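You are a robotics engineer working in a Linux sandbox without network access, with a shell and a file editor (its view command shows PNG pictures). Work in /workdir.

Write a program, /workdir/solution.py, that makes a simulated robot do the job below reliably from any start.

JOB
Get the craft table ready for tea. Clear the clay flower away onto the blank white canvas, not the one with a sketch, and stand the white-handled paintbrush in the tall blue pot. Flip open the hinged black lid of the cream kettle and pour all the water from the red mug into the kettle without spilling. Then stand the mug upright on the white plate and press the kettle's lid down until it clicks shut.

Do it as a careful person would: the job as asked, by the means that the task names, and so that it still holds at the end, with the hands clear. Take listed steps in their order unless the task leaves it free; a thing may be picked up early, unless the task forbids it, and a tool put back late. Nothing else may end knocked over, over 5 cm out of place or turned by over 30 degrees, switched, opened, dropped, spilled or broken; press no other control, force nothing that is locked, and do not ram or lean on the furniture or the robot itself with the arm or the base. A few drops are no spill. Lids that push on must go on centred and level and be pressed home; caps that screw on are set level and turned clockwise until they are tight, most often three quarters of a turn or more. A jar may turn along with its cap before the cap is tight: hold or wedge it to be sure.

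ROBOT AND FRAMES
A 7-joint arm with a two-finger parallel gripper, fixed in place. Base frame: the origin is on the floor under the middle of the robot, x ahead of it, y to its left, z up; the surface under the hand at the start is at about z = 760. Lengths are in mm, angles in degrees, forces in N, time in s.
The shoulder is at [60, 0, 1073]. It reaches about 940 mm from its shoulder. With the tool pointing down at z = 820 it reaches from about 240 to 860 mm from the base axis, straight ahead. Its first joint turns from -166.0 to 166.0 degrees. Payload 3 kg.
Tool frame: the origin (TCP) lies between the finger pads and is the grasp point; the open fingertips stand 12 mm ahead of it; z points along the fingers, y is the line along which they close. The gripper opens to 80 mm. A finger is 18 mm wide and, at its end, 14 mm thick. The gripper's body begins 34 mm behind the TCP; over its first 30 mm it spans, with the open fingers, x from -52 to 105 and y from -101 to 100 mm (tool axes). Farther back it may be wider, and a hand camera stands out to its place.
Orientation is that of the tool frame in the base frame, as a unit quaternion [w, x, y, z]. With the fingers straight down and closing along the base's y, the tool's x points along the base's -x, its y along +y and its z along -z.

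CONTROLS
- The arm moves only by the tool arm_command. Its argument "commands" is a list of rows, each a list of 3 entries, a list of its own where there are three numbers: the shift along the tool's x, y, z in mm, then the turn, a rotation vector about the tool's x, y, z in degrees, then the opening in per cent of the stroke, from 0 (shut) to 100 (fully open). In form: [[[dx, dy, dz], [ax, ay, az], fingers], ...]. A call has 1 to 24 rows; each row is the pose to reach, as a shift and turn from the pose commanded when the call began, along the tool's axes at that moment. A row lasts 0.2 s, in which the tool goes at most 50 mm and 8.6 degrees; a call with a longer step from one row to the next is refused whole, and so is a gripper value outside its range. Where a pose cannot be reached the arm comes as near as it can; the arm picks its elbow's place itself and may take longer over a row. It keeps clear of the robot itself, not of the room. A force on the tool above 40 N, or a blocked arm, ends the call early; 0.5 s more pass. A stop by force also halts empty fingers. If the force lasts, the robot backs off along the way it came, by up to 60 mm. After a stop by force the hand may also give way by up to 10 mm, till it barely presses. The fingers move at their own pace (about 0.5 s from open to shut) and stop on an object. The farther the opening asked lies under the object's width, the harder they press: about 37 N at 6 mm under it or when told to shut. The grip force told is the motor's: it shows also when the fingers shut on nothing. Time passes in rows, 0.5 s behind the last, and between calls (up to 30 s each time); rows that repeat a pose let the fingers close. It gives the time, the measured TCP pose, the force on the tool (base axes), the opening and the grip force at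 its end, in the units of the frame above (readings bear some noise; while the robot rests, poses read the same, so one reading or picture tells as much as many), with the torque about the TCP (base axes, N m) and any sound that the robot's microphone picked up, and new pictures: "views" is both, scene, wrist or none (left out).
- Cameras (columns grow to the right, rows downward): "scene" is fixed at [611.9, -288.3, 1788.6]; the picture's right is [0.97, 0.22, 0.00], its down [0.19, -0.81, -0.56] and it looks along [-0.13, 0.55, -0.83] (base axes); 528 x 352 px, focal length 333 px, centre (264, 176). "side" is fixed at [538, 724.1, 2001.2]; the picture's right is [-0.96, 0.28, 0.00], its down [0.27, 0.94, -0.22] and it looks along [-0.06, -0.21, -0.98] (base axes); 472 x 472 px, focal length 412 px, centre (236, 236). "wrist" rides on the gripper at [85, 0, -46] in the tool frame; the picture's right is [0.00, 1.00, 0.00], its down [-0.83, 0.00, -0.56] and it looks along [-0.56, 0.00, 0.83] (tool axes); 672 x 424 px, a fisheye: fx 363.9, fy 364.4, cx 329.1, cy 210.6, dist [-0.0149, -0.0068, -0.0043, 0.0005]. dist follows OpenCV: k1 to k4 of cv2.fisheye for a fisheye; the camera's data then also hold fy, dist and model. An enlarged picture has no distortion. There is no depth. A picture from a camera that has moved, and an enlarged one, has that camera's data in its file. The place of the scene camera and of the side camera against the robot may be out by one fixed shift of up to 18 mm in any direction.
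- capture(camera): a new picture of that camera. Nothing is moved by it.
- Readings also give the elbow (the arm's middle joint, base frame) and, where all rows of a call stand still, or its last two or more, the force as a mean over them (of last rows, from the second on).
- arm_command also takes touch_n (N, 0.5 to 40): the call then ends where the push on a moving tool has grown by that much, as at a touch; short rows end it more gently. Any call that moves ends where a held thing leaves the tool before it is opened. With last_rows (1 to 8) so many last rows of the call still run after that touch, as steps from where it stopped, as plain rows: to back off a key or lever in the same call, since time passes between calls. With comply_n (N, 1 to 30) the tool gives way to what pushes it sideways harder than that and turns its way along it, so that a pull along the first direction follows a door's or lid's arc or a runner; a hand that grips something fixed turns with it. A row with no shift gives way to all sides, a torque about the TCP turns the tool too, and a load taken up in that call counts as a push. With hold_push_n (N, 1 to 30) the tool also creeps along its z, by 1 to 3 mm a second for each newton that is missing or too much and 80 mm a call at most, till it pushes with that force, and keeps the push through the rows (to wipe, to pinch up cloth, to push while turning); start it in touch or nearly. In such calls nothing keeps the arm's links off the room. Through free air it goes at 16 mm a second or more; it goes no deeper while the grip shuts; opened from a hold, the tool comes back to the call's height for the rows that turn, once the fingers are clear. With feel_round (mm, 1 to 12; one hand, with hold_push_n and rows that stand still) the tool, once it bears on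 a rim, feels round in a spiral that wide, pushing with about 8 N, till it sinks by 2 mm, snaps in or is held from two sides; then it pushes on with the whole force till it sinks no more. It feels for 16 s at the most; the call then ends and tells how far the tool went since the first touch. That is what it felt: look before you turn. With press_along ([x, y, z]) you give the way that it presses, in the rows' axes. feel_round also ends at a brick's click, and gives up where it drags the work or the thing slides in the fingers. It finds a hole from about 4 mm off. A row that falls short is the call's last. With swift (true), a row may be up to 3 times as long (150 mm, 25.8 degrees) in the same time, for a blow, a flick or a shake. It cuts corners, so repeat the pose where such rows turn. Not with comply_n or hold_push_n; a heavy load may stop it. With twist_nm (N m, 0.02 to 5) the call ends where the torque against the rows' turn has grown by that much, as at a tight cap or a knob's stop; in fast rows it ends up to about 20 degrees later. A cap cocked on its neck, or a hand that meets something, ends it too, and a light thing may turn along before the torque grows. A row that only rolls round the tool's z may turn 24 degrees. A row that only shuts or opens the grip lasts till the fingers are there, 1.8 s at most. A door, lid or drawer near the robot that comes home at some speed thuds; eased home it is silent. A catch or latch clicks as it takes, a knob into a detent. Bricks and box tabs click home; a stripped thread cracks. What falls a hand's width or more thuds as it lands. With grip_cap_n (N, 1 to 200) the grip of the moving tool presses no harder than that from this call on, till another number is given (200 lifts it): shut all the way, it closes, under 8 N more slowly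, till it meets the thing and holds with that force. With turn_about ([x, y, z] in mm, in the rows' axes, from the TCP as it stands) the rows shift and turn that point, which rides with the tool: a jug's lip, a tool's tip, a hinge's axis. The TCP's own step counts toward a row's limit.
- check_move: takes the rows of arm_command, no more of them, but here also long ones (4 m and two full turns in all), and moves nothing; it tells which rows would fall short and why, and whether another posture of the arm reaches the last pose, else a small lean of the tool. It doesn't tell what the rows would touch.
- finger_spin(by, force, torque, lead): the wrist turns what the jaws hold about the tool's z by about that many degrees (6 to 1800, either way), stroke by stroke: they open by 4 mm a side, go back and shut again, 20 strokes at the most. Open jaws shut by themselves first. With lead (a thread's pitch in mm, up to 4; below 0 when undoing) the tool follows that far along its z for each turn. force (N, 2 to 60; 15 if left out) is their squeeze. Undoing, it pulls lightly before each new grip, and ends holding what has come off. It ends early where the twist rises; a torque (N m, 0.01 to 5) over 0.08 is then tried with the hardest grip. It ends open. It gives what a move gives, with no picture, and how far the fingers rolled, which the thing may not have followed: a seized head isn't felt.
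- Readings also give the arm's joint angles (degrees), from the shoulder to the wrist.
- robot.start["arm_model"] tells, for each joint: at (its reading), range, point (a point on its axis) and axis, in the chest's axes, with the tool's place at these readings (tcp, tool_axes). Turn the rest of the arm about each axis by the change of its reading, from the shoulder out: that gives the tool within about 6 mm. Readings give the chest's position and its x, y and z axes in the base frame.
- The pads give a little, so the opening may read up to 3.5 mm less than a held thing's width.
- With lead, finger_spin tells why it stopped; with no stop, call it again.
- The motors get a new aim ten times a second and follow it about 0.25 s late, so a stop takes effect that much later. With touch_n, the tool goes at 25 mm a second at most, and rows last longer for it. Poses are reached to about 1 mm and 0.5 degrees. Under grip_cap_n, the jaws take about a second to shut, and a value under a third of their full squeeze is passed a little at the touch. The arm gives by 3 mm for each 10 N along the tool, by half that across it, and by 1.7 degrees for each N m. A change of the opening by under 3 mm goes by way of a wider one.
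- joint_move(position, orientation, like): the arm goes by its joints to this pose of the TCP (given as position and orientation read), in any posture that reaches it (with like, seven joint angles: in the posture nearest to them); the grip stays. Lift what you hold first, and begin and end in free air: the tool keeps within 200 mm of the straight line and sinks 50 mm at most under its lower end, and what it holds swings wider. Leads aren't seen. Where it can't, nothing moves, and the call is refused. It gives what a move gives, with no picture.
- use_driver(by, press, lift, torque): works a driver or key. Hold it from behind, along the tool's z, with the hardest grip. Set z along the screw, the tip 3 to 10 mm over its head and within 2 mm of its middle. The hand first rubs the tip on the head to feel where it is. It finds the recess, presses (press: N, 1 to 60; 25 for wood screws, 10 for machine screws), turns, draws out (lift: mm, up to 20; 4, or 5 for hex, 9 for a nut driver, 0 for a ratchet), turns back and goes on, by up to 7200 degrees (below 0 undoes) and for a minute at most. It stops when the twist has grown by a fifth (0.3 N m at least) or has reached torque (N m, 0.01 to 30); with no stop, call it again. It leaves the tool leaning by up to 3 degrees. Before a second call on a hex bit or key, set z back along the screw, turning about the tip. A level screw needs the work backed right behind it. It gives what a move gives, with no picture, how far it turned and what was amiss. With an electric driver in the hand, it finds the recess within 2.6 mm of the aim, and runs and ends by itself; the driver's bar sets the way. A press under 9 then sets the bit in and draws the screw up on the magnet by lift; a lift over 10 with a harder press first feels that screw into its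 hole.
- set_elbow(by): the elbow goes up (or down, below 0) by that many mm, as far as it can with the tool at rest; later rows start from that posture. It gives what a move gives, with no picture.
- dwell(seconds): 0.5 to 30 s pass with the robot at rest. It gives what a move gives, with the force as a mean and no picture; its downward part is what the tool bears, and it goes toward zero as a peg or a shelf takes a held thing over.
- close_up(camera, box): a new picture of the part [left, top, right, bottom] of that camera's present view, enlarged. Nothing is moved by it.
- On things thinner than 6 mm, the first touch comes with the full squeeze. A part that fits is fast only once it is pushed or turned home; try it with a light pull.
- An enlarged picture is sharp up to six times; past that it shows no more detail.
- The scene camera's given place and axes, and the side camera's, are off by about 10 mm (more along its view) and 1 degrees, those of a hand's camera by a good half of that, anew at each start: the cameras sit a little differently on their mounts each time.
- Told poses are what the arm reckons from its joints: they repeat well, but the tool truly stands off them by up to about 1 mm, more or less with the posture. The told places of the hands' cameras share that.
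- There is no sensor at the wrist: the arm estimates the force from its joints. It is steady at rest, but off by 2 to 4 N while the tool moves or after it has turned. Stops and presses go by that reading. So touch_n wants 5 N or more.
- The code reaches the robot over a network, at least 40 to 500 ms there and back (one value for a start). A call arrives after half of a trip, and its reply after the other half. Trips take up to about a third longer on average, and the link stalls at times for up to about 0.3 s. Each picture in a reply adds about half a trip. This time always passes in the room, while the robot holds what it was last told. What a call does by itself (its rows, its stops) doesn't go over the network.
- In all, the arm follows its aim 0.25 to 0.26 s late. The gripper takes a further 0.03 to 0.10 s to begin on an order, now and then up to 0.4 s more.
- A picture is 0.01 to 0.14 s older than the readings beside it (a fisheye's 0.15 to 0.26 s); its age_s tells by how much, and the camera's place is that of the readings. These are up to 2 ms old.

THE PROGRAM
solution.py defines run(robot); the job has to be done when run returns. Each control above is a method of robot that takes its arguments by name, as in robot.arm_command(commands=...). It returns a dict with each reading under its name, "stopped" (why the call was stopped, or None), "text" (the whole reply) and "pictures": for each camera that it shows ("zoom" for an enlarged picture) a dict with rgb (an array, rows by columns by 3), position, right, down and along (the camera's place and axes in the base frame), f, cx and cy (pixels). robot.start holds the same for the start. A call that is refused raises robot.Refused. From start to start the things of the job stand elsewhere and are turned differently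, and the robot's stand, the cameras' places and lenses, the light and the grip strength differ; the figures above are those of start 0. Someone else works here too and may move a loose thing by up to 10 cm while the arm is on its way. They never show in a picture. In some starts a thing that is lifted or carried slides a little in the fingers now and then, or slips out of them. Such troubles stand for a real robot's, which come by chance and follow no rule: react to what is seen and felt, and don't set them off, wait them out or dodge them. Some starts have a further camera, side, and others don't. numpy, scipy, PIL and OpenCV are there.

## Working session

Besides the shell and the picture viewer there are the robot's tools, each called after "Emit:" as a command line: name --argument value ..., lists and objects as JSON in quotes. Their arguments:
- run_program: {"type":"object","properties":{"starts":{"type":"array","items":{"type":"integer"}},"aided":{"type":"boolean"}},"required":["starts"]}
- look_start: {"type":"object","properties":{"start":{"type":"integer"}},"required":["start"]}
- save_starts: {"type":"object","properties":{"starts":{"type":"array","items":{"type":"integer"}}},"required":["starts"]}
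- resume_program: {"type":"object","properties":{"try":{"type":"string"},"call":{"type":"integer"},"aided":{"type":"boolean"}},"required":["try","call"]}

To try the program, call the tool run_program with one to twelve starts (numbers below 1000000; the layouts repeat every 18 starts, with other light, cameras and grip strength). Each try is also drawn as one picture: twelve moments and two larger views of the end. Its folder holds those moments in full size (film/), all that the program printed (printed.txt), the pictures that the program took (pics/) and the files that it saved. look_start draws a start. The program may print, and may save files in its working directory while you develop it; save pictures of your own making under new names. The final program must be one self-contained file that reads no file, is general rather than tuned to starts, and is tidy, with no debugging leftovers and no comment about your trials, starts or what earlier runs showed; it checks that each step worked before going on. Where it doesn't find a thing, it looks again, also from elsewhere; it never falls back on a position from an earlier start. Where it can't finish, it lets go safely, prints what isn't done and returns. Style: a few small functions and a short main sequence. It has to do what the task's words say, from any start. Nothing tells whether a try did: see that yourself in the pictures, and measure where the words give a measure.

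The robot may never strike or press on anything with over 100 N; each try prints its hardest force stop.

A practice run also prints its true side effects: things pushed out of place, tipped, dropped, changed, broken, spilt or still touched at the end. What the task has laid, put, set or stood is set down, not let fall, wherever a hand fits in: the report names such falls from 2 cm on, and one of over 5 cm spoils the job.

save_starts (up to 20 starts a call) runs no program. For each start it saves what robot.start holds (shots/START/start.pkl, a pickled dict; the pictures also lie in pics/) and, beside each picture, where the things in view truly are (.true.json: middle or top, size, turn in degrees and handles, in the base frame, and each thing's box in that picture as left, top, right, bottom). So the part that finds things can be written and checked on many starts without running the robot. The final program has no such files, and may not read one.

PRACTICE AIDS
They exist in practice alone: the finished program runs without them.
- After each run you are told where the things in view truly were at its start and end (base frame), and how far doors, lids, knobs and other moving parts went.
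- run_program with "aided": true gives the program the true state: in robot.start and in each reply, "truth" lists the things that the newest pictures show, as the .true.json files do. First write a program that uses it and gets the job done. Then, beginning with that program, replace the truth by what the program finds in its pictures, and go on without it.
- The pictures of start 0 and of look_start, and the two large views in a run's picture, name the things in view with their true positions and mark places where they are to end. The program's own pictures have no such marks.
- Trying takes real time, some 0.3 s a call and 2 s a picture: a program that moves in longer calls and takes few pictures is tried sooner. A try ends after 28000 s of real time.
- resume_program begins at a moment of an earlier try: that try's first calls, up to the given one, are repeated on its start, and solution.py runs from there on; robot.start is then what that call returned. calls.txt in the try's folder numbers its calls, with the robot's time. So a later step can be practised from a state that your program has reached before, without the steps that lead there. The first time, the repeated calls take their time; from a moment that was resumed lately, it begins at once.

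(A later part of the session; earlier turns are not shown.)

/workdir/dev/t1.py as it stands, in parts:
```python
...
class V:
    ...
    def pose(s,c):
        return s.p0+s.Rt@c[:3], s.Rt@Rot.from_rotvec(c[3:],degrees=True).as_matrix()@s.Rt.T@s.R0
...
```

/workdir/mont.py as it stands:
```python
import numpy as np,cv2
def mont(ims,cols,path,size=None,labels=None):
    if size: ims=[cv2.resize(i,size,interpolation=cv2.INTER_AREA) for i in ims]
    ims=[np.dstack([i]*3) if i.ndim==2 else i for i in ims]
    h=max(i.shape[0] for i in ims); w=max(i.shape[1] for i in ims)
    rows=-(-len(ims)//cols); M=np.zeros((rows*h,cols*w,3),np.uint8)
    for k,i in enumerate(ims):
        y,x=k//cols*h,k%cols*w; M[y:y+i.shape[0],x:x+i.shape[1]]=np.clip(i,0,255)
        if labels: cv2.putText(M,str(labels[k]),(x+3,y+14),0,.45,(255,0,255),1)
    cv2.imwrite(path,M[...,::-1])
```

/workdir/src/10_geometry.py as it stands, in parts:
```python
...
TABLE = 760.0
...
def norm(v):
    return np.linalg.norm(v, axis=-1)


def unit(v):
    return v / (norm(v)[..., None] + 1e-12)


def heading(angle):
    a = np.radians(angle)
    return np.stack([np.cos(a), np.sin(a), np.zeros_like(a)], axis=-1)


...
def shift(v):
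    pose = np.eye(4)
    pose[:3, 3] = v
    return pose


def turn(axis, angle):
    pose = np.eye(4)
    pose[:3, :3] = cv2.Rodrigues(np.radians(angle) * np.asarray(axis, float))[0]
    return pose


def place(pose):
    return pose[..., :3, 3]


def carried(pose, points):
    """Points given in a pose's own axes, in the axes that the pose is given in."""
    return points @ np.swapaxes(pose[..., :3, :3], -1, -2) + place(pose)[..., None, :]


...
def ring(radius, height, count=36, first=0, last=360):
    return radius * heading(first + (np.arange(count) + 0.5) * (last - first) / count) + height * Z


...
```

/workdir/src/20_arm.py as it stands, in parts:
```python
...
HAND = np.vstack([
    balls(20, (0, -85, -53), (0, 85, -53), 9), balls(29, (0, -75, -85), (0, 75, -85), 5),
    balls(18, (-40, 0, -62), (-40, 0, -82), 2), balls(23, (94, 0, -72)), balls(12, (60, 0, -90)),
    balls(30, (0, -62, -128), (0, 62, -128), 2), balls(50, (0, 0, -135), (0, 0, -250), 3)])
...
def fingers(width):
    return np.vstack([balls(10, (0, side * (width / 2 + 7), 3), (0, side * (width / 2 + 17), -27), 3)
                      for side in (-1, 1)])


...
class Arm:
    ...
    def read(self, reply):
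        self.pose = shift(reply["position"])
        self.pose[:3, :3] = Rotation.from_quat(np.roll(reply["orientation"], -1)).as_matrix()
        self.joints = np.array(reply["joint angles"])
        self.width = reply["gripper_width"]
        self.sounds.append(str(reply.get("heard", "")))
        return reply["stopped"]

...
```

Emit:
run_program --starts '[2,7,11,12,16,17]' --aided true

```text
start 2: the program ran to its end; ended at 49 s after 42 calls; force stops 0; side effects: none; picture: runs/006_start2/film.png
truly, at the start (base frame, mm): clay flower middle [749.0, 381.0, 789.0], turned -180.0 degrees; blank canvas middle [725.0, 30.0, 768.0], turned -102.0 degrees; flat paintbrush middle [611.0, 362.0, 772.0], turned 51.0 degrees; brush pot top [890.0, 74.0, 764.0], turned 48.0 degrees; kettle lid middle [393.0, 418.0, 959.0], turned to -0.0 degrees (shut 0.0, open 82.0); mug middle [480.0, 183.0, 807.0], turned -106.0 degrees; kettle middle [393.0, 446.0, 858.0], turned 93.0 degrees; side plate middle [474.0, 725.0, 770.0], turned -63.0 degrees
truly, at the end (base frame, mm): clay flower middle [749.0, 381.0, 789.0], turned -180.0 degrees; blank canvas middle [725.0, 30.0, 768.0], turned -102.0 degrees; flat paintbrush middle [611.0, 362.0, 772.0], turned 51.0 degrees; brush pot top [890.0, 74.0, 764.0], turned 48.0 degrees; kettle lid middle [393.0, 418.0, 959.0], turned to -0.0 degrees (shut 0.0, open 82.0); mug middle [480.0, 183.0, 807.0], turned -106.0 degrees; kettle middle [393.0, 446.0, 858.0], turned 93.0 degrees; side plate middle [474.0, 725.0, 770.0], turned -63.0 degrees; dryer switch middle [914.0, -59.0, 993.0], turned to -10.0 degrees (shut -10.0, open 10.0); dryer heat dial middle [911.0, -232.0, 989.0], turned to -50.0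 degrees (shut -50.0, open 50.0); red paint dish middle [500.0, -30.0, 773.0], turned 180.0 degrees; brush pot middle [890.0, 74.0, 808.0], turned 48.0 degrees; sketched canvas middle [680.0, -200.0, 768.0], turned -87.0 degrees; blue paint dish middle [500.0, -115.0, 773.0], turned 180.0 degrees; yellow paint dish middle [500.0, -200.0, 773.0], turned 180.0 degrees
truly, parts that move: kettle lid turns from 0 (shut) to 82 (open) degrees: -0 at the start, -0 to -0 on the way, -0 at the end; kettle switch turns from 0 (shut) to 14 (open) degrees: -0 at the start, -0 to -0 on the way, -0 at the end; silver bottle flip lid turns from 0 (shut) to 150 (open) degrees: -0 at the start, -0 to -0 on the way, -0 at the end; ivory bottle flip lid turns from 0 (shut) to 150 (open) degrees: -0 at the start, -0 to -0 on the way, -0 at the end; stone taupe bottle flip lid turns from 0 (shut) to 150 (open) degrees: -0 at the start, -0 to -0 on the way, -0 at the end; dryer switch turns from -10 (shut) to 10 (open) degrees: -10 at the start, -10 to -10 on the way, -10 at the end; dryer heat dial turns from -50 (shut) to 50 (open) degrees: -50 at the start, -50 to -50 on the way, -50 at the end

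start 7: the program ran to its end; ended at 43 s after 41 calls; force stops 0; side effects: none; picture: runs/006_start7/film.png
truly, at the start (base frame, mm): clay flower middle [699.0, 231.0, 789.0], turned -180.0 degrees; blank canvas middle [671.0, -108.0, 768.0], turned -146.0 degrees; flat paintbrush middle [543.0, 259.0, 772.0], turned -72.0 degrees; brush pot top [945.0, -92.0, 764.0], turned -125.0 degrees; kettle lid middle [280.0, 306.0, 959.0], turned to -0.0 degrees (shut 0.0, open 82.0); mug middle [454.0, 79.0, 807.0], turned 152.0 degrees; kettle middle [308.0, 308.0, 858.0], turned 5.0 degrees; side plate middle [430.0, 612.0, 770.0], turned -108.0 degrees
truly, at the end (base frame, mm): clay flower middle [699.0, 231.0, 789.0], turned -180.0 degrees; blank canvas middle [671.0, -108.0, 768.0], turned -146.0 degrees; flat paintbrush middle [543.0, 259.0, 772.0], turned -72.0 degrees; brush pot top [945.0, -92.0, 764.0], turned -125.0 degrees; kettle lid middle [280.0, 306.0, 959.0], turned to -0.0 degrees (shut 0.0, open 82.0); mug middle [454.0, 79.0, 807.0], turned 152.0 degrees; kettle middle [308.0, 308.0, 858.0], turned 5.0 degrees; side plate middle [430.0, 612.0, 770.0], turned -108.0 degrees; dryer switch middle [864.0, -209.0, 993.0], turned to -10.0 degrees (shut -10.0, open 10.0); dryer heat dial middle [861.0, -382.0, 989.0], turned to -50.0 degrees (shut -50.0, open 50.0); red paint dish middle [450.0, -180.0, 773.0], turned 180.0 degrees; sketched canvas middle [630.0, -350.0, 768.0], turned -87.0 degrees; brush pot middle [945.0, -92.0, 808.0], turned -125.0 degrees; blue paint dish middle [450.0, -265.0, 773.0], turned 180.0 degrees
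truly, parts that move: kettle lid turns from 0 (shut) to 82 (open) degrees: -0 at the start, -0 to -0 on the way, -0 at the end; kettle switch turns from 0 (shut) to 14 (open) degrees: -0 at the start, -0 to -0 on the way, -0 at the end; silver bottle flip lid turns from 0 (shut) to 150 (open) degrees: -0 at the start, -0 to -0 on the way, -0 at the end; stone taupe bottle flip lid turns from 0 (shut) to 150 (open) degrees: -0 at the start, -0 to -0 on the way, -0 at the end; ivory bottle flip lid turns from 0 (shut) to 150 (open) degrees: -0 at the start, -0 to -0 on the way, -0 at the end; dryer switch turns from -10 (shut) to 10 (open) degrees: -10 at the start, -10 to -10 on the way, -10 at the end; dryer heat dial turns from -50 (shut) to 50 (open) degrees: -50 at the start, -50 to -50 on the way, -50 at the end

start 11: the program ran to its end; ended at 45 s after 42 calls; force stops 0; side effects: none; picture: runs/006_start11/film.png
truly, at the start (base frame, mm): clay flower middle [750.0, 481.0, 789.0], turned 180.0 degrees; blank canvas middle [745.0, 171.0, 768.0], turned 9.0 degrees; flat paintbrush middle [589.0, 393.0, 772.0], turned 75.0 degrees; brush pot top [938.0, 165.0, 764.0], turned 116.0 degrees; kettle lid middle [331.0, 562.0, 959.0], turned to -0.0 degrees (shut 0.0, open 82.0); mug middle [293.0, 241.0, 807.0], turned -83.0 degrees; kettle middle [359.0, 560.0, 858.0], turned -4.0 degrees; side plate middle [432.0, 807.0, 770.0], turned -34.0 degrees
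truly, at the end (base frame, mm): clay flower middle [750.0, 481.0, 789.0], turned 180.0 degrees; blank canvas middle [745.0, 171.0, 768.0], turned 9.0 degrees; flat paintbrush middle [589.0, 393.0, 772.0], turned 75.0 degrees; brush pot top [938.0, 165.0, 764.0], turned 116.0 degrees; kettle lid middle [331.0, 562.0, 959.0], turned to -0.0 degrees (shut 0.0, open 82.0); mug middle [293.0, 241.0, 807.0], turned -83.0 degrees; kettle middle [359.0, 560.0, 858.0], turned -4.0 degrees; side plate middle [432.0, 807.0, 770.0], turned -34.0 degrees; dryer switch middle [914.0, 40.0, 993.0], turned to -10.0 degrees (shut -10.0, open 10.0); dryer heat dial middle [911.0, -132.0, 989.0], turned to -50.0 degrees (shut -50.0, open 50.0); sketched canvas middle [680.0, -100.0, 768.0], turned -87.0 degrees; red paint dish middle [500.0, 70.0, 773.0], turned 180.0 degrees; blue paint dish middle [500.0, -15.0, 773.0], turned 180.0 degrees; yellow paint dish middle [500.0, -100.0, 773.0], turned 180.0 degrees; brush pot middle [938.0, 165.0, 808.0], turned 116.0 degrees
truly, parts that move: kettle lid turns from 0 (shut) to 82 (open) degrees: -0 at the start, -0 to -0 on the way, -0 at the end; kettle switch turns from 0 (shut) to 14 (open) degrees: -0 at the start, -0 to -0 on the way, -0 at the end; silver bottle flip lid turns from 0 (shut) to 150 (open) degrees: -0 at the start, -0 to -0 on the way, -0 at the end; ivory bottle flip lid turns from 0 (shut) to 150 (open) degrees: -0 at the start, -0 to -0 on the way, -0 at the end; stone taupe bottle flip lid turns from 0 (shut) to 150 (open) degrees: -0 at the start, -0 to -0 on the way, -0 at the end; dryer switch turns from -10 (shut) to 10 (open) degrees: -10 at the start, -10 to -10 on the way, -10 at the end; dryer heat dial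 turns from -50 (shut) to 50 (open) degrees: -50 at the start, -50 to -50 on the way, -50 at the end

start 12: the program ran to its end; ended at 60 s after 41 calls; force stops 0; side effects: none; picture: runs/006_start12/film.png
truly, at the start (base frame, mm): clay flower middle [700.0, 381.0, 789.0], turned 180.0 degrees; blank canvas middle [600.0, 29.0, 768.0], turned -90.0 degrees; flat paintbrush middle [536.0, 457.0, 772.0], turned 99.0 degrees; brush pot top [972.0, 76.0, 764.0], turned 7.0 degrees; kettle lid middle [313.0, 411.0, 959.0], turned to -0.0 degrees (shut 0.0, open 82.0); mug middle [399.0, 166.0, 807.0], turned -18.0 degrees; kettle middle [341.0, 417.0, 858.0], turned 13.0 degrees; side plate middle [436.0, 716.0, 770.0], turned -79.0 degrees
truly, at the end (base frame, mm): clay flower middle [700.0, 381.0, 789.0], turned 180.0 degrees; blank canvas middle [600.0, 29.0, 768.0], turned -90.0 degrees; flat paintbrush middle [536.0, 457.0, 772.0], turned 99.0 degrees; brush pot top [972.0, 76.0, 764.0], turned 7.0 degrees; kettle lid middle [313.0, 411.0, 959.0], turned to -0.0 degrees (shut 0.0, open 82.0); mug middle [399.0, 166.0, 807.0], turned -18.0 degrees; kettle middle [341.0, 417.0, 858.0], turned 13.0 degrees; side plate middle [436.0, 716.0, 770.0], turned -79.0 degrees; dryer switch middle [864.0, -60.0, 993.0], turned to -10.0 degrees (shut -10.0, open 10.0); dryer heat dial middle [861.0, -232.0, 989.0], turned to -50.0 degrees (shut -50.0, open 50.0); sketched canvas middle [630.0, -200.0, 768.0], turned -87.0 degrees; red paint dish middle [450.0, -30.0, 773.0], turned 180.0 degrees; blue paint dish middle [450.0, -115.0, 773.0], turned 180.0 degrees
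truly, parts that move: kettle lid turns from 0 (shut) to 82 (open) degrees: -0 at the start, -0 to -0 on the way, -0 at the end; kettle switch turns from 0 (shut) to 14 (open) degrees: -0 at the start, -0 to -0 on the way, -0 at the end; silver bottle flip lid turns from 0 (shut) to 150 (open) degrees: -0 at the start, -0 to -0 on the way, -0 at the end; stone taupe bottle flip lid turns from 0 (shut) to 150 (open) degrees: -0 at the start, -0 to -0 on the way, -0 at the end; ivory bottle flip lid turns from 0 (shut) to 150 (open) degrees: -0 at the start, -0 to -0 on the way, -0 at the end; dryer switch turns from -10 (shut) to 10 (open) degrees: -10 at the start, -10 to -10 on the way, -10 at the end; dryer heat dial turns from -50 (shut) to 50 (open) degrees: -50 at the start, -50 to -50 on the way, -50 at the end

start 16: the program ran to its end; ended at 45 s after 41 calls; force stops 0; side effects: none; picture: runs/006_start16/film.png
truly, at the start (base frame, mm): clay flower middle [749.0, 281.0, 789.0], turned -180.0 degrees; blank canvas middle [670.0, -83.0, 768.0], turned 90.0 degrees; flat paintbrush middle [604.0, 264.0, 772.0], turned -107.0 degrees; brush pot top [829.0, -73.0, 764.0], turned 154.0 degrees; kettle lid middle [369.0, 317.0, 959.0], turned to -0.0 degrees (shut 0.0, open 82.0); mug middle [500.0, 139.0, 807.0], turned 178.0 degrees; kettle middle [397.0, 318.0, 858.0], turned 4.0 degrees; side plate middle [440.0, 737.0, 770.0], turned 143.0 degrees
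truly, at the end (base frame, mm): clay flower middle [749.0, 281.0, 789.0], turned -180.0 degrees; blank canvas middle [670.0, -83.0, 768.0], turned 90.0 degrees; flat paintbrush middle [604.0, 264.0, 772.0], turned -107.0 degrees; brush pot top [829.0, -73.0, 764.0], turned 154.0 degrees; kettle lid middle [369.0, 317.0, 959.0], turned to -0.0 degrees (shut 0.0, open 82.0); mug middle [500.0, 139.0, 807.0], turned 178.0 degrees; kettle middle [397.0, 318.0, 858.0], turned 4.0 degrees; side plate middle [440.0, 737.0, 770.0], turned 143.0 degrees; dryer switch middle [914.0, -159.0, 993.0], turned to -10.0 degrees (shut -10.0, open 10.0); dryer heat dial middle [911.0, -332.0, 989.0], turned to -50.0 degrees (shut -50.0, open 50.0); brush pot middle [829.0, -73.0, 808.0], turned 154.0 degrees; red paint dish middle [500.0, -130.0, 773.0], turned 180.0 degrees; sketched canvas middle [680.0, -300.0, 768.0], turned -87.0 degrees; blue paint dish middle [500.0, -215.0, 773.0], turned 180.0 degrees; yellow paint dish middle [500.0, -300.0, 773.0], turned 180.0 degrees
truly, parts that move: kettle lid turns from 0 (shut) to 82 (open) degrees: -0 at the start, -0 to -0 on the way, -0 at the end; kettle switch turns from 0 (shut) to 14 (open) degrees: -0 at the start, -0 to -0 on the way, -0 at the end; silver bottle flip lid turns from 0 (shut) to 150 (open) degrees: -0 at the start, -0 to -0 on the way, -0 at the end; ivory bottle flip lid turns from 0 (shut) to 150 (open) degrees: -0 at the start, -0 to -0 on the way, -0 at the end; stone taupe bottle flip lid turns from 0 (shut) to 150 (open) degrees: -0 at the start, -0 to -0 on the way, -0 at the end; dryer switch turns from -10 (shut) to 10 (open) degrees: -10 at the start, -10 to -10 on the way, -10 at the end; dryer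 heat dial turns from -50 (shut) to 50 (open) degrees: -50 at the start, -50 to -50 on the way, -50 at the end

start 17: the program ran to its end; ended at 40 s after 41 calls; force stops 0; side effects: none; picture: runs/006_start17/film.png
truly, at the start (base frame, mm): clay flower middle [835.0, -296.0, 789.0], turned 135.0 degrees; blank canvas middle [557.0, -494.0, 768.0], turned 134.0 degrees; flat paintbrush middle [734.0, -220.0, 772.0], turned -64.0 degrees; brush pot top [680.0, -611.0, 764.0], turned -174.0 degrees; kettle lid middle [545.0, -36.0, 959.0], turned to -0.0 degrees (shut 0.0, open 82.0); mug middle [438.0, -199.0, 807.0], turned -142.0 degrees; kettle middle [527.0, -14.0, 858.0], turned 129.0 degrees; side plate middle [759.0, 151.0, 770.0], turned -103.0 degrees
truly, at the end (base frame, mm): clay flower middle [835.0, -296.0, 789.0], turned 135.0 degrees; blank canvas middle [557.0, -494.0, 768.0], turned 134.0 degrees; flat paintbrush middle [734.0, -220.0, 772.0], turned -64.0 degrees; brush pot top [680.0, -611.0, 764.0], turned -174.0 degrees; kettle lid middle [545.0, -36.0, 959.0], turned to -0.0 degrees (shut 0.0, open 82.0); mug middle [438.0, -199.0, 807.0], turned -142.0 degrees; kettle middle [527.0, -14.0, 858.0], turned 129.0 degrees; side plate middle [759.0, 151.0, 770.0], turned -103.0 degrees; dryer switch middle [639.0, -723.0, 993.0], turned to -10.0 degrees (shut -10.0, open 10.0); dryer heat dial middle [516.0, -844.0, 989.0], turned to -50.0 degrees (shut -50.0, open 50.0); red paint dish middle [368.0, -410.0, 773.0], turned 135.0 degrees; blue paint dish middle [308.0, -470.0, 773.0], turned 135.0 degrees; sketched canvas middle [375.0, -658.0, 768.0], turned -132.0 degrees; brush pot middle [680.0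, -611.0, 808.0], turned -174.0 degrees; yellow paint dish middle [247.0, -530.0, 773.0], turned 135.0 degrees; wide paintbrush middle [238.0, -426.0, 764.0], turned -134.0 degrees
truly, parts that move: kettle lid turns from 0 (shut) to 82 (open) degrees: -0 at the start, -0 to -0 on the way, -0 at the end; kettle switch turns from 0 (shut) to 14 (open) degrees: -0 at the start, -0 to -0 on the way, -0 at the end; silver bottle flip lid turns from 0 (shut) to 150 (open) degrees: -0 at the start, -0 to -0 on the way, -0 at the end; ivory bottle flip lid turns from 0 (shut) to 150 (open) degrees: -0 at the start, -0 to -0 on the way, -0 at the end; stone taupe bottle flip lid turns from 0 (shut) to 150 (open) degrees: -0 at the start, -0 to -0 on the way, -0 at the end; dryer switch turns from -10 (shut) to 10 (open) degrees: -10 at the start, -10 to -10 on the way, -10 at the end; dryer heat dial turns from -50 (shut) to 50 (open) degrees: -50 at the start, -50 to -50 on the way, -50 at the end
```

```bash
cd /workdir; cat runs/006*/notes.txt | cut -c1-250; python3 -c "
import pickle;from mont import *
L,T,st=pickle.load(open('runs/006_start12/log.pkl','rb'))
mont([l[1]['rgb'] for l in L],5,'v/a.png',labels=[l[0] for l in L],size=(380,240))
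"
```

```text
setback it found no way there; nothing moved
setback it found no way there; nothing moved
setback it found no way there; nothing moved
setback it found no way there; nothing moved
setback it found no way there; nothing moved
setback it found no way there; nothing moved
```

View /workdir/v/a.png

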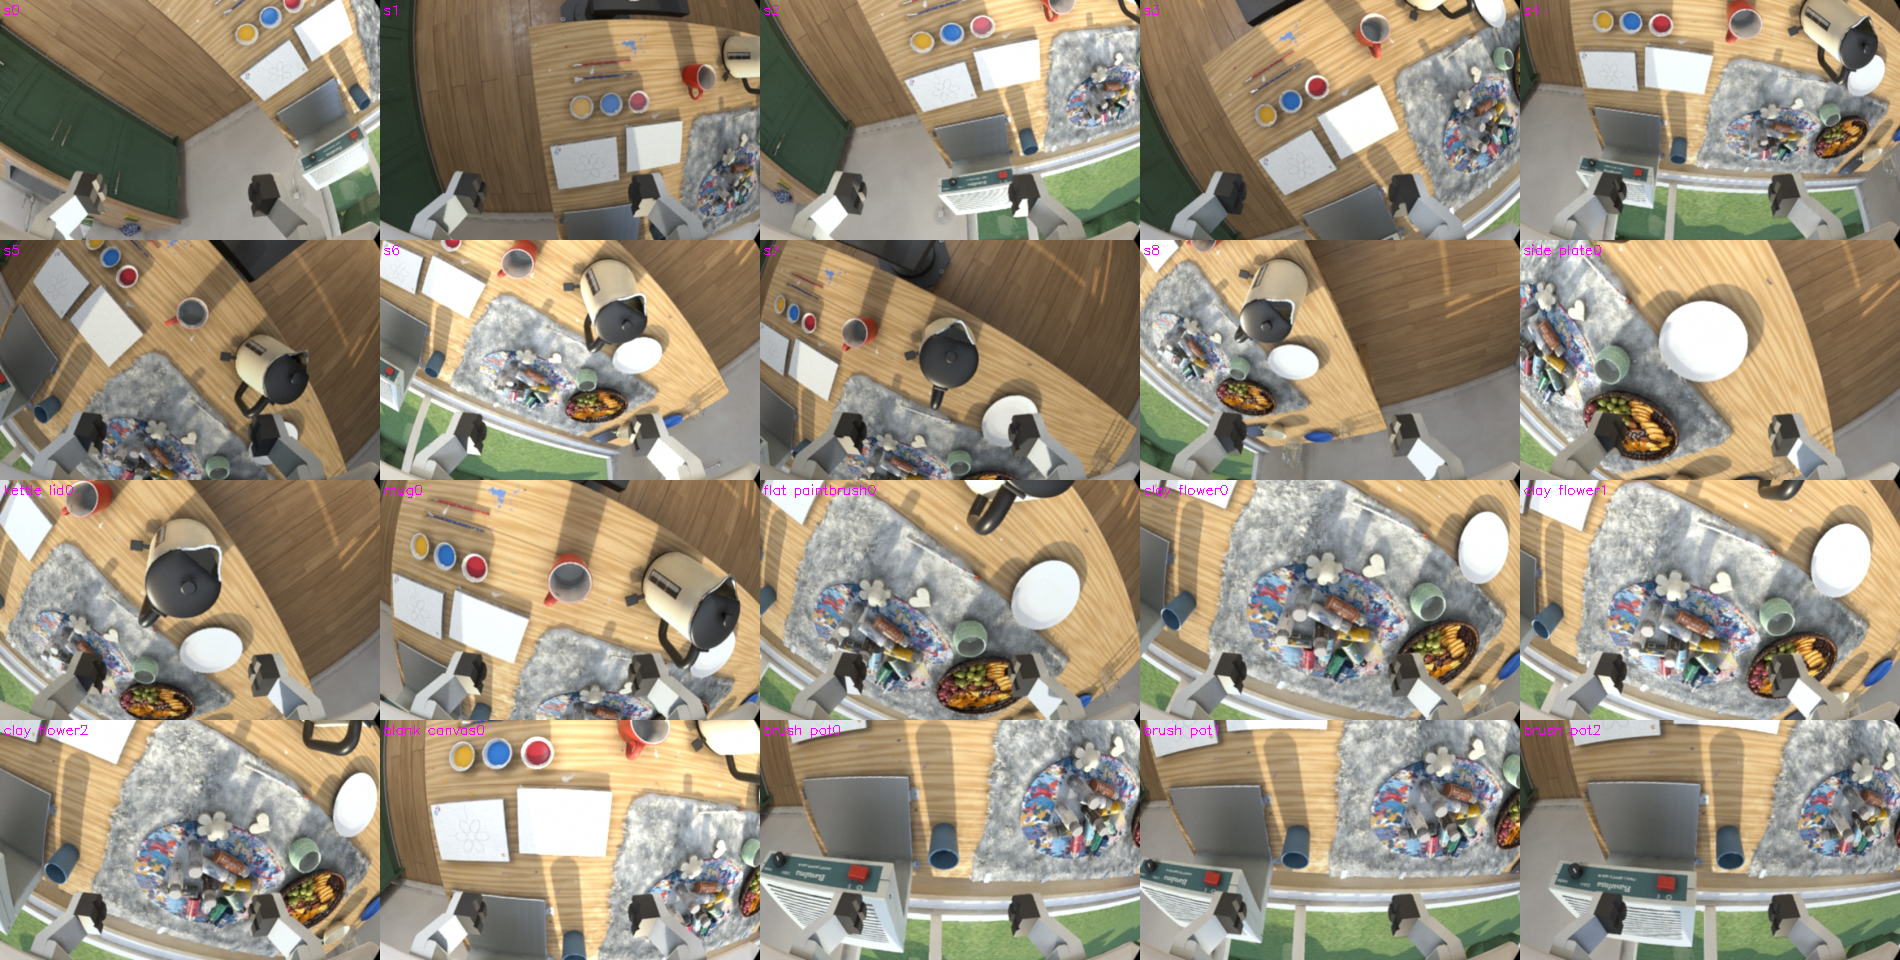

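```bash
cd /workdir; grep -n -B1 -A1 -i "arm_command" runs/006_start12/calls.txt runs/006_start2/calls.txt | cut -c1-100; cat > src/30_view.py <<'E'

# ---------------------------------------------------------------- pictures

class View:
    """A picture with its camera's geometry. The hand and what it holds are masked out."""

    def __init__(self, picture, tool, riding, mount):
        self.picture, self.tool, self.riding = picture, tool, riding
        self.rgb = np.ascontiguousarray(picture["rgb"])
        self.focal = np.array([picture["f"], picture.get("fy", picture["f"])])
        self.middle = np.array([picture["cx"], picture["cy"]])
        self.bend = picture.get("dist")
        self.told = shift(picture["position"])
        self.told[:3, :3] = np.transpose([picture[axis] for axis in ("right", "down", "along")])
        self.remount(mount)

    def mounted(self, mount):
        """The camera's pose if it sits on the hand shifted and turned by these six numbers."""
        error = shift(mount[:3]) @ turn(mount[3:], 1)
        return self.tool @ error @ np.linalg.inv(self.tool) @ self.told

    def remount(self, mount):
        self.pose = self.mounted(mount)
        height, width = self.rgb.shape[:2]
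        pixels = np.dstack(np.meshgrid(np.arange(1.5, width, 4), np.arange(1.5, height, 4)))
        towards = carried(np.linalg.inv(self.pose) @ self.tool, self.riding[:, :3])
        limit = np.sqrt(np.maximum(0, norm(towards) ** 2 - self.riding[:, 3] ** 2))
        free = cv2.resize(np.float32((self.rays(pixels) @ towards.T < limit).all(axis=-1)), (width, height))
        white = np.percentile(self.rgb[free > 0].max(axis=1), 95)
        self.layers = np.float32(np.dstack([self.rgb / white, free]))

    def rays(self, pixels):
        """Unit rays in the camera's own axes."""
        flat = (pixels - self.middle) / self.focal
        if self.bend is not None:
            flat = cv2.fisheye.undistortPoints(flat.reshape(1, -1, 2), np.eye(3), self.bend).reshape(flat.shape)
        return unit(np.concatenate([flat, np.ones_like(flat[..., :1])], axis=-1))

    def pixels(self, points):
        local = (points - place(self.pose)) @ self.pose[:3, :3]
        flat = local[..., :2] / np.maximum(local[..., 2:], 1e-3)
        if self.bend is not None:
            radius = norm(flat)[..., None] + 1e-9
            angle = np.arctan(radius)
            flat = flat / radius * angle * np.polyval([*self.bend[::-1], 1], angle ** 2)
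        return np.float32(np.clip(flat * self.focal + self.middle, -9, 9999))

    def sample(self, points):
        """The colours seen at a two-dimensional array of points, and where they are in view."""
        found = cv2.remap(self.layers, self.pixels(points), None, cv2.INTER_LINEAR)
        return found[..., :3], found[..., 3] > 0.999


def grid(middle, half, step):
    """Points of a level square; rows go along y and columns along x."""
    side = np.arange(-round(half / step), round(half / step) + 1) * step
    return middle + side[None, :, None] * X + side[:, None, None] * Y


def calibrate(views):
    """How the camera sits on the hand: the mount with which rays to the same features meet."""
    sift, features, pairs = cv2.SIFT_create(1500, contrastThreshold=0.02), [], []
    for view in views:
        spots, looks = sift.detectAndCompute(cv2.cvtColor(view.rgb, cv2.COLOR_RGB2GRAY), np.uint8(view.layers[..., 3]))
        features.append((view.rays(cv2.KeyPoint_convert(spots)), looks))

    def misses(mount, pairs):
        poses, out = [view.mounted(mount) for view in views], []
        for i, j, rays_i, rays_j in pairs:
            a, b = rays_i @ poses[i][:3, :3].T, rays_j @ poses[j][:3, :3].T
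            base = unit(place(poses[j]) - place(poses[i]))
            across_a, across_b = np.cross(base, a), np.cross(base, b)
            out.append(np.degrees((across_a * b).sum(axis=1) / np.hypot(norm(across_a), norm(across_b))))
        return np.concatenate(out)

    for i, j in itertools.combinations(range(len(views)), 2):
        matches = [(best.queryIdx, best.trainIdx) for best, second in
                   cv2.BFMatcher().knnMatch(features[i][1], features[j][1], k=2) if best.distance < 0.7 * second.distance]
        if len(matches) >= 10:
            a, b = (features[k][0][list(rows)] for k, rows in zip((i, j), zip(*matches)))
            likely = abs(misses(np.zeros(6), [(i, j, a, b)])) < 2
            pairs.append((i, j, a[likely], b[likely]))
    mount = np.zeros(6)
    for loss in ("soft_l1", "cauchy"):
        mount = least_squares(misses, mount, loss=loss, f_scale=0.08, args=(pairs,)).x
    return mount


def raised_points(view, others, middle, half):
    """Points of whatever stands up from the table, from the height at which the views agree."""
    eye, floor = place(view.pose), grid(np.r_[middle[:2], TABLE], half, 2.5)
    heights = TABLE + np.arange(-8, 310, 6)

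    def pattern(source, points):
        colour, seen = source.sample(points)
        detail = np.log(cv2.GaussianBlur(colour, (0, 0), 0.7) + 0.15)
        return detail - cv2.blur(detail, (7, 7)), cv2.erode(np.uint8(seen), np.ones((11, 11))) > 0

    def overlap(a, b):
        return cv2.blur((a * b).mean(axis=-1), (7, 7))

    own, seen = pattern(view, floor)
    strength, agreement = overlap(own, own), []
    for height in heights:
        points = eye + (floor - eye) * (eye[2] - height) / (eye[2] - TABLE)
        votes = [shown * overlap(own, other) / np.sqrt(strength * overlap(other, other) + 2e-7)
                 for other, shown in (pattern(source, points) for source in others)]
        agreement.append(np.sort(votes, axis=0)[-3:].mean(axis=0))
    agreement = np.array(agreement)
    best, score = heights[agreement.argmax(axis=0)], agreement.max(axis=0)
    rival = np.where(abs(heights[:, None, None] - best) > 20, agreement, 0).max(axis=0)
    sure = seen & (score > 0.75) & (score > rival + 0.15) & (best > TABLE + 30)
    points = (eye + (floor - eye) * ((eye[2] - best) / (eye[2] - TABLE))[..., None])[sure]
    return points[cKDTree(points).query_ball_point(points, 12, return_length=True) > 25]

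E
cat > dev/lib.py <<'E'
import glob,pickle,sys,time,os
sys.path.insert(0,'/workdir')
from mont import mont
for f in sorted(glob.glob('/workdir/src/*.py')): exec(compile(open(f).read(),f,'exec'))
np.set_printoptions(precision=2,suppress=True,linewidth=200)
def load(d):
    L,T,st=pickle.load(open(d+'/log.pkl','rb'))
    m=np.load(d+'/mount.npy') if os.path.exists(d+'/mount.npy') else np.zeros(6)
    return {n:View(p,t,np.vstack([fingers(w),HAND[:9]])+[0,0,0,4],m) for n,p,t,w in L},T,st
E
cat > dev/t4.py <<'E'
exec(open('dev/lib.py').read())
ims=[]
for d in sorted(glob.glob('runs/006*')):
    V,T,st=load(d); vs=list(V.values()); t=time.time()
    a=calibrate(vs[:9]); t=time.time()-t; b=calibrate(vs); np.save(d+'/mount.npy',b); print(d,a,b,t)
    v=vs[4]; im=cv2.resize(v.rgb,None,fx=3,fy=3)
    for m,col in((a,(255,0,0)),(b,(0,255,0))):
        v.remount(m)
        for u in v.pixels(carried(v.tool,np.array([[9,s*y,z] for s in(-1,1) for y in (40,54) for z in (12,-6)]))): cv2.circle(im,tuple((u*3+1).astype(int).tolist()),3,col,-1)
    ims.append(np.hstack([im[840:1270,300:720],im[840:1270,1280:1700]]))
mont(ims,3,'v/a.png',size=(600,307))
E
python3 dev/t4.py
```

```text
runs/006_start12/calls.txt:1:1 4.0 s arm_command
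runs/006_start12/calls.txt-2-2 4.4 s capture
--
runs/006_start2/calls.txt:1:1 3.4 s arm_command
runs/006_start2/calls.txt:2:2 6.7 s arm_command
runs/006_start2/calls.txt-3-3 6.9 s capture
runs/006_start11 [-2.59  4.8  -3.26  0.82  1.11  0.34] [-3.1   5.   -2.61  0.83  1.1   0.32] 1.2752983570098877
runs/006_start12 [ 0.07  6.25 -7.03  0.02 -0.54  0.09] [-0.39  6.47 -6.69  0.03 -0.49  0.05] 1.2008209228515625
runs/006_start16 [ 6.28  4.55 -4.83  0.07 -0.54 -0.31] [ 2.5   5.39 -5.56  0.09 -0.24 -0.25] 1.1346726417541504
runs/006_start17 [-2.52  5.37  9.33 -0.09  0.37 -0.13] [-1.41  5.51  8.5  -0.13  0.28 -0.14] 1.0535240173339844
runs/006_start2 [-1.85  0.92  3.55 -0.32  0.11  0.22] [-1.97  1.18  3.76 -0.32  0.06  0.21] 1.0668342113494873
runs/006_start7 [-0.05 -4.87 -6.92  0.2  -0.26  0.04] [ 0.73 -4.31 -5.62  0.22 -0.35  0.02] 1.126408338546753
```

View /workdir/v/a.png

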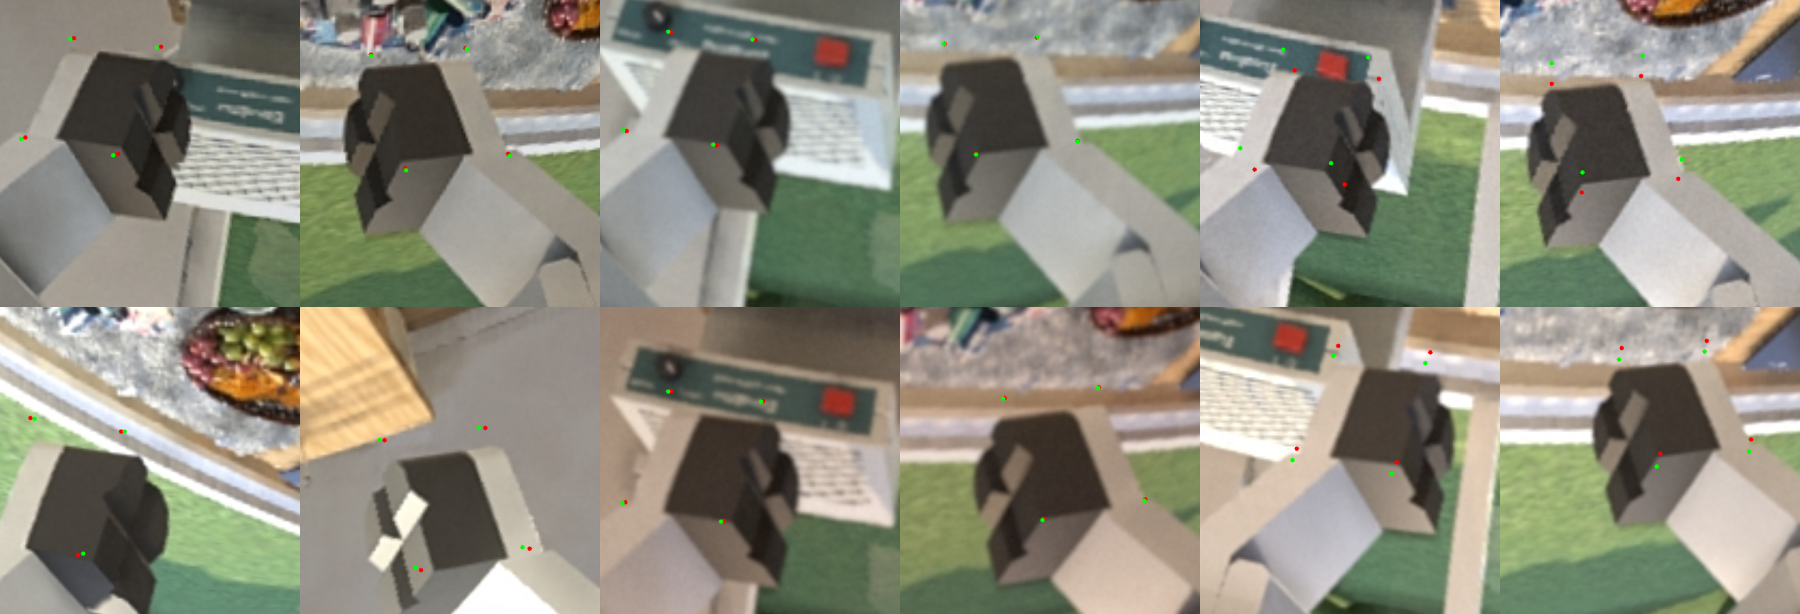

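```bash
cd /workdir; cat > dev/t5.py <<'E'
exec(open('dev/lib.py').read())
ims=[];fl=[]
for d in sorted(glob.glob('runs/006*')):
    V,T,st=load(d); vs=list(V.values())
    F=shift(T['clay flower']['centre'])@turn(Z,T['clay flower']['yaw']+180); F[2,3]=0
    c,_=V['clay flower0'].sample(carried(F,grid(786*Z,50,1/3))); c=np.uint8(np.clip(c*255,0,255))
    for x,y,r in [(8.4,30.4,11),(-18.4,27,9.5),(-25,-3,12.5),(-5.6,-27,13.5),(20.6,-18,12.5),(24,10.4,10.5)]: cv2.circle(c,(int(150+x*3),int(150+y*3)),int(r*3),(255,0,0))
    fl.append(c)
    t=time.time(); P=[]
    for n,half in(('clay flower',200),('brush pot',500)):
        for k in (0,1):
            v=V[n+str(k)]; others=sorted([o for o in vs if o is not v],key=lambda o:norm(place(o.pose)-place(v.pose)))[:6]
            P.append(raised_points(v,others,np.array(T[n].get('centre',T[n].get('top')))*(1.25 if half>300 else 1),half))
    P=carried(np.linalg.inv(F),np.vstack(P)); im=np.zeros((400,300,3),np.uint8)
    for p in P[np.argsort(P[:,2])]: cv2.circle(im,(int(p[0]/2+70),int(p[1]/2+310)),1,cv2.applyColorMap(np.uint8([[(p[2]-760)*.8]]),cv2.COLORMAP_JET)[0,0,::-1].tolist(),-1)
    D=P[(P[:,2]>940)&(P[:,1]<-300)]
    print(d,time.time()-t,len(P),np.percentile(D,[.2,99.8],axis=0).ravel()); ims.append(im)
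    def col(v,pts):
        c,s=v.sample(np.array(pts,float)[None]); return np.median(c[s],axis=0)
    b=T['flat paintbrush']; h=heading(b['yaw']); bc=np.array(b['centre'])
    print('  flower',col(V['clay flower0'],carried(F,ring(20,790))),'mat',col(V['clay flower0'],carried(F,ring(30,770)+[-80,-80,0])),'tip',col(V['flat paintbrush0'],[bc+86*h]),'pot',col(V['brush pot0'],ring(20,800)+np.array(T['brush pot'].get('centre',T['brush pot'].get('top')))*[1,1,0]),'lid',col(V['kettle lid0'],ring(35,0)+T['kettle lid']['centre']),'plate',col(V['side plate0'],ring(50,0)+T['side plate']['centre']),'wood',col(V['side plate0'],ring(130,-10)+T['side plate']['centre']))
mont([np.vstack(x) for x in zip(fl,ims)],6,'v/a.png')
E
python3 dev/t5.py
```

```text
runs/006_start11 42.559592723846436 16658 [ 166.89 -435.78  944.    433.19 -385.05 1016.  ]
  flower [0.65 0.63 0.56] mat [0.64 0.64 0.62] tip [0.74 0.37 0.22] pot [0.31 0.38 0.42] lid [0.3 0.3 0.3] plate [1.01 1.01 1.  ] wood [0.83 0.67 0.45]
runs/006_start12 46.91676688194275 17535 [ 161.57 -430.91  956.    224.63 -383.69  974.  ]
  flower [0.69 0.68 0.62] mat [0.68 0.69 0.67] tip [0.73 0.39 0.27] pot [0.34 0.41 0.45] lid [0.29 0.3  0.32] plate [1. 1. 1.] wood [0.64 0.59 0.48]
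runs/006_start16 33.692554235458374 10739 [ -69.88 -577.87  944.    371.86 -386.43  998.  ]
  flower [0.77 0.75 0.71] mat [0.68 0.67 0.69] tip [0.8  0.39 0.27] pot [0.35 0.41 0.46] lid [0.33 0.33 0.35] plate [1.01 1.   1.01] wood [0.84 0.68 0.49]
runs/006_start17 40.55873465538025 13550 [ 157.39 -454.39  956.    274.53 -381.82 1010.  ]
  flower [0.67 0.65 0.57] mat [0.64 0.63 0.6 ] tip [0.54 0.43 0.41] pot [0.34 0.4  0.43] lid [0.31 0.31 0.31] plate [0.99 1.   1.01] wood [0.86 0.7  0.5 ]
runs/006_start2 41.43929648399353 15999 [ 159.49 -470.59  956.    256.4  -384.35  992.  ]
  flower [0.69 0.6  0.51] mat [0.68 0.62 0.56] tip [0.81 0.46 0.35] pot [0.33 0.35 0.35] lid [0.31 0.28 0.27] plate [1.   0.99 0.94] wood [0.7  0.6  0.45]
runs/006_start7 40.31665873527527 14562 [ 112.38 -511.37  944.    433.26 -381.74 1004.  ]
  flower [0.68 0.62 0.54] mat [0.67 0.63 0.59] tip [0.46 0.23 0.18] pot [0.3  0.34 0.35] lid [0.28 0.27 0.27] plate [1.   0.96 0.92] wood [0.61 0.51 0.4 ]Traceback (most recent call last):
  File "/workdir/dev/t5.py", line 22, in <module>
    mont([np.vstack(x) for x in zip(fl,ims)],6,'v/a.png')
          ~~~~~~~~~^^^
    return _nx.concatenate(arrs, 0, dtype=dtype, casting=casting)
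           ~~~~~~~~~~~~~~~^^^^^^^^^^^^^^^^^^^^^^^^^^^^^^^^^^^^^^^
ValueError: all the input array dimensions except for the concatenation axis must match exactly, but along dimension 1, the array at index 0 has size 301 and the array at index 1 has size 300
```

View /workdir/v/a.png

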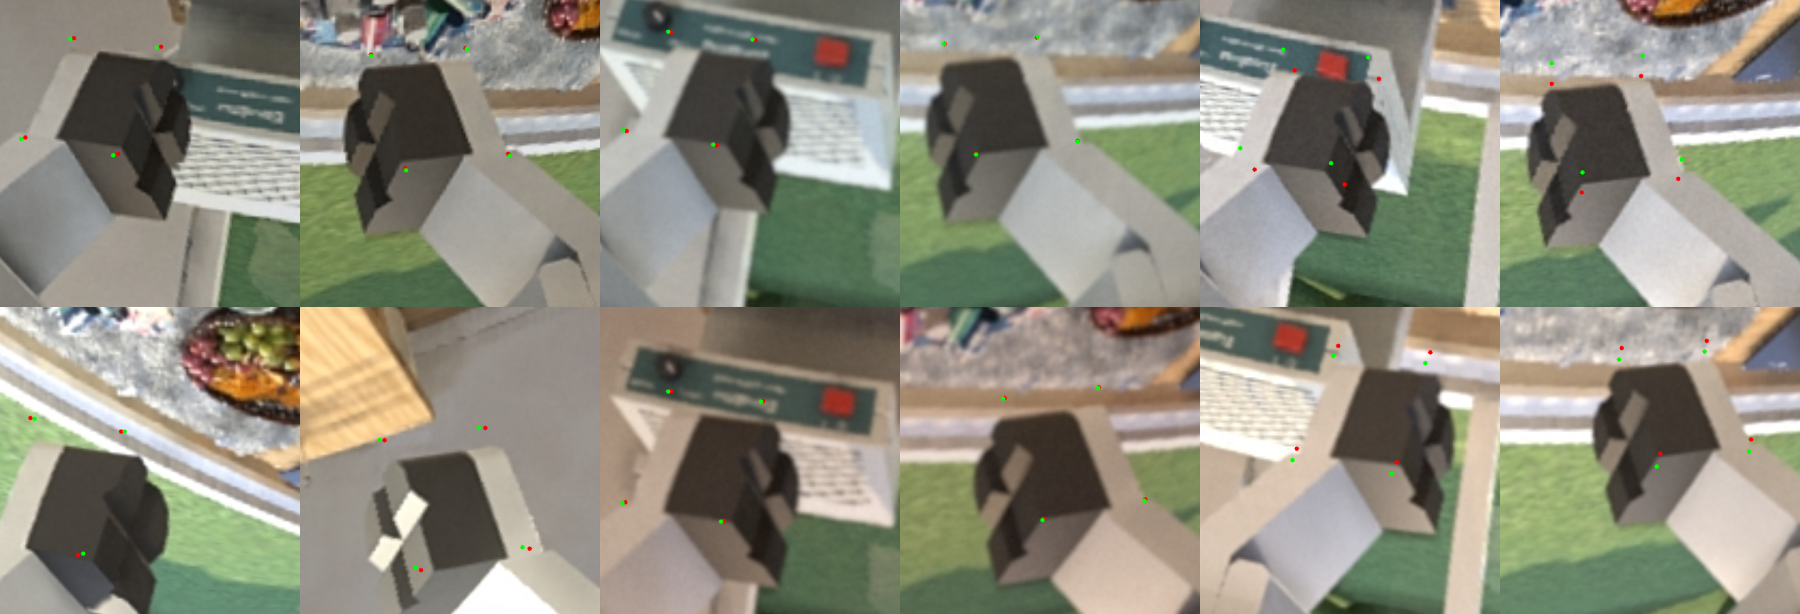

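```bash
cd /workdir; python3 - <<'E'
s=open('src/30_view.py').read()
a=s.index("    def pixels(self"); b=s.index("def calibrate")
s=s[:a]+'''    def pixels(self, x, y, z):
        """The column and the row at which points of the base frame show."""
        right, down, along = (row[0] * x + (row[1] * y + (row[2] * z + row[3]))
                              for row in np.linalg.inv(self.pose)[:3].tolist())
        scale = 1 / np.maximum(along, 1)
        if self.bend is not None:
            radius = np.sqrt(right * right + down * down) + 1e-6
            angle = np.arctan(radius * scale)
            scale = angle / radius * np.polyval(np.float32([*self.bend[::-1], 1]), angle * angle)
        return [np.float32(np.clip(side * scale * f + c, -9, 9999))
                for side, f, c in zip((right, down), self.focal.tolist(), self.middle.tolist())]

    def plan(self, middle, cells, step, smooth=True):
        """The picture as seen from straight above on a level square (rows along y), and where that is in view."""
        side = np.float32(np.arange(-cells, cells + 1) * step)
        x, y, z = middle.tolist()
        blur = 0.4 * step * self.focal[0] / norm(middle - place(self.pose))
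        layers = cv2.GaussianBlur(self.layers, (0, 0), blur) if smooth and blur > 0.5 else self.layers
        found = cv2.remap(layers, *self.pixels(x + side[None], y + side[:, None], z), cv2.INTER_LINEAR)
        return found[..., :3], found[..., 3] > 0.98


def colour_cast(views):
    """The tint that grey and white things have in these pictures."""
    colours = np.vstack([view.rgb[::3, ::3].reshape(-1, 3) for view in views]).astype(float)
    colours = colours[(colours.min(axis=1) > 90) & (colours.max(axis=1) < 235)]
    colours, cast = colours / colours[:, 1:2], np.ones(3)
    for spread in (0.28, 0.16, 0.12):
        cast = np.median(colours[np.ptp(colours / cast, axis=1) < spread], axis=0)
    return cast


'''+s[b:]
s=s.replace("def __init__(self, picture, tool, riding, mount):","def __init__(self, picture, tool, riding, mount, cast):").replace("        self.remount(mount)\n","        self.adjust(mount, cast)\n").replace("def remount(self, mount):","def adjust(self, mount, cast):")
s=s.replace("""        white = np.percentile(self.rgb[free > 0].max(axis=1), 95)
        self.layers = np.float32(np.dstack([self.rgb / white, free]))""","""        balanced = np.minimum(self.rgb / cast, 255 / cast.max())
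        self.layers = np.float32(np.dstack([balanced / np.percentile(balanced.max(axis=-1), 95), free]))""")
a=s.index("def raised_points")
s=s[:a]+'''def raised_points(view, others, middle, half, step=2.5):
    """Points of whatever stands up from the table, found as the height at which the views agree."""
    eye, middle, cells = place(view.pose), np.r_[middle[:2], TABLE], int(half / step)
    heights = np.arange(-8, 310, 6)
    shrink = 1 - heights / (eye[2] - TABLE)

    def pattern(source, scale):
        colour, shown = source.plan(eye + (middle - eye) * scale, cells, step * scale, smooth=False)
        detail = np.log(cv2.GaussianBlur(colour[..., 0] + 0.15, (0, 0), 0.7))
        return detail - cv2.blur(detail, (7, 7)), cv2.erode(np.uint8(shown), np.ones((11, 11))) > 0

    def overlap(a, b):
        return cv2.blur(a * b, (7, 7))

    own, seen = pattern(view, 1)
    strength, agreement = overlap(own, own), []
    for scale in shrink:
        votes = [shown * overlap(own, other) / np.sqrt(strength * overlap(other, other) + 2e-7)
                 for other, shown in (pattern(source, scale) for source in others)]
        agreement.append(np.sort(votes, axis=0)[-3:].mean(axis=0))
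    best, score = np.argmax(agreement, axis=0), np.max(agreement, axis=0)
    rival = np.where(abs(heights[:, None, None] - heights[best]) > 20, agreement, 0).max(axis=0)
    rows, columns = np.nonzero(seen & (score > 0.7) & (score > rival + 0.15) & (heights[best] > 30))
    floor = middle + step * ((columns - cells)[:, None] * X + (rows - cells)[:, None] * Y)
    points = eye + (floor - eye) * shrink[best[rows, columns], None]
    return points[cKDTree(points).query_ball_point(points, 12, return_length=True) > 25]

'''
open('src/30_view.py','w').write(s)
E
cat > dev/lib.py <<'E'
import glob,pickle,sys,time,os
sys.path.insert(0,'/workdir')
from mont import mont
for f in sorted(glob.glob('/workdir/src/*.py')): exec(compile(open(f).read(),f,'exec'))
np.set_printoptions(precision=2,suppress=True,linewidth=200)
def load(d):
    L,T,st=pickle.load(open(d+'/log.pkl','rb'))
    m=np.load(d+'/mount.npy') if os.path.exists(d+'/mount.npy') else np.zeros(6)
    V={n:View(p,t,np.vstack([fingers(w),HAND[:9]])+[0,0,0,4],m,np.ones(3)) for n,p,t,w in L}
    cast=colour_cast(list(V.values())[:9])
    for v in V.values(): v.adjust(m,cast)
    return V,T,st
def u8(c): return np.ascontiguousarray(np.uint8(np.clip(c*240,0,255)))
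E
cat > dev/t5.py <<'E'
exec(open('dev/lib.py').read())
ims=[];fl=[]
for d in sorted(glob.glob('runs/006*')):
    V,T,st=load(d); vs=list(V.values())
    F=shift(T['clay flower']['centre'])@turn(Z,T['clay flower']['yaw']+180); F[2,3]=0
    c,_=V['clay flower0'].plan(place(F)+786*Z,150,1/3); c=u8(c[:300,:300])
    for x,y,r in [(8.4,30.4,11),(-18.4,27,9.5),(-25,-3,12.5),(-5.6,-27,13.5),(20.6,-18,12.5),(24,10.4,10.5)]:
        x,y=F[:2,:2]@[x,y]; cv2.circle(c,(int(150+x*3),int(150+y*3)),int(r*3),(255,0,0))
    fl.append(c)
    t=time.time(); P=[]
    for n,half in(('clay flower',200),('brush pot',500)):
        for k in (0,1):
            v=V[n+str(k)]; others=sorted([o for o in vs if o is not v],key=lambda o:norm(place(o.pose)-place(v.pose))+200*norm(o.pose[:3,2]-v.pose[:3,2]))[:6]
            P.append(raised_points(v,others,np.array(T[n].get('centre',T[n].get('top')))*(1.25 if half>300 else 1),half,half/100))
    P=carried(np.linalg.inv(F),np.vstack(P)); im=np.zeros((400,300,3),np.uint8)
    for p in P[np.argsort(P[:,2])]: cv2.circle(im,(int(p[0]/2+70),int(p[1]/2+310)),1,cv2.applyColorMap(np.uint8([[(p[2]-760)*.8]]),cv2.COLORMAP_JET)[0,0,::-1].tolist(),-1)
    D=P[(P[:,2]>940)&(P[:,1]<-300)]
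    print(d,time.time()-t,len(P),np.percentile(D,[.2,99.8],axis=0).ravel()); ims.append(im)
mont([np.vstack(x) for x in zip(fl,ims)],6,'v/a.png')
E
python3 dev/t5.py
```

```text
runs/006_start11 15.138285875320435 8357 [ 164.97 -442.63  944.    435.85 -380.06  980.  ]
runs/006_start12 17.403713703155518 9178 [ 175.2  -397.65  956.    431.85 -378.67  980.  ]
runs/006_start16 15.251725196838379 7553 [ 159.2  -423.88  956.    322.12 -379.92  998.  ]
runs/006_start17 9.382120132446289 4540 [ 156.38 -460.83  956.    278.95 -378.47 1016.  ]
runs/006_start2 14.262897491455078 7088 [ 155.77 -459.3   956.    198.18 -379.54  986.  ]
runs/006_start7 19.368499279022217 10237 [ 110.89 -496.52  944.    436.9  -377.95 1010.  ]
```

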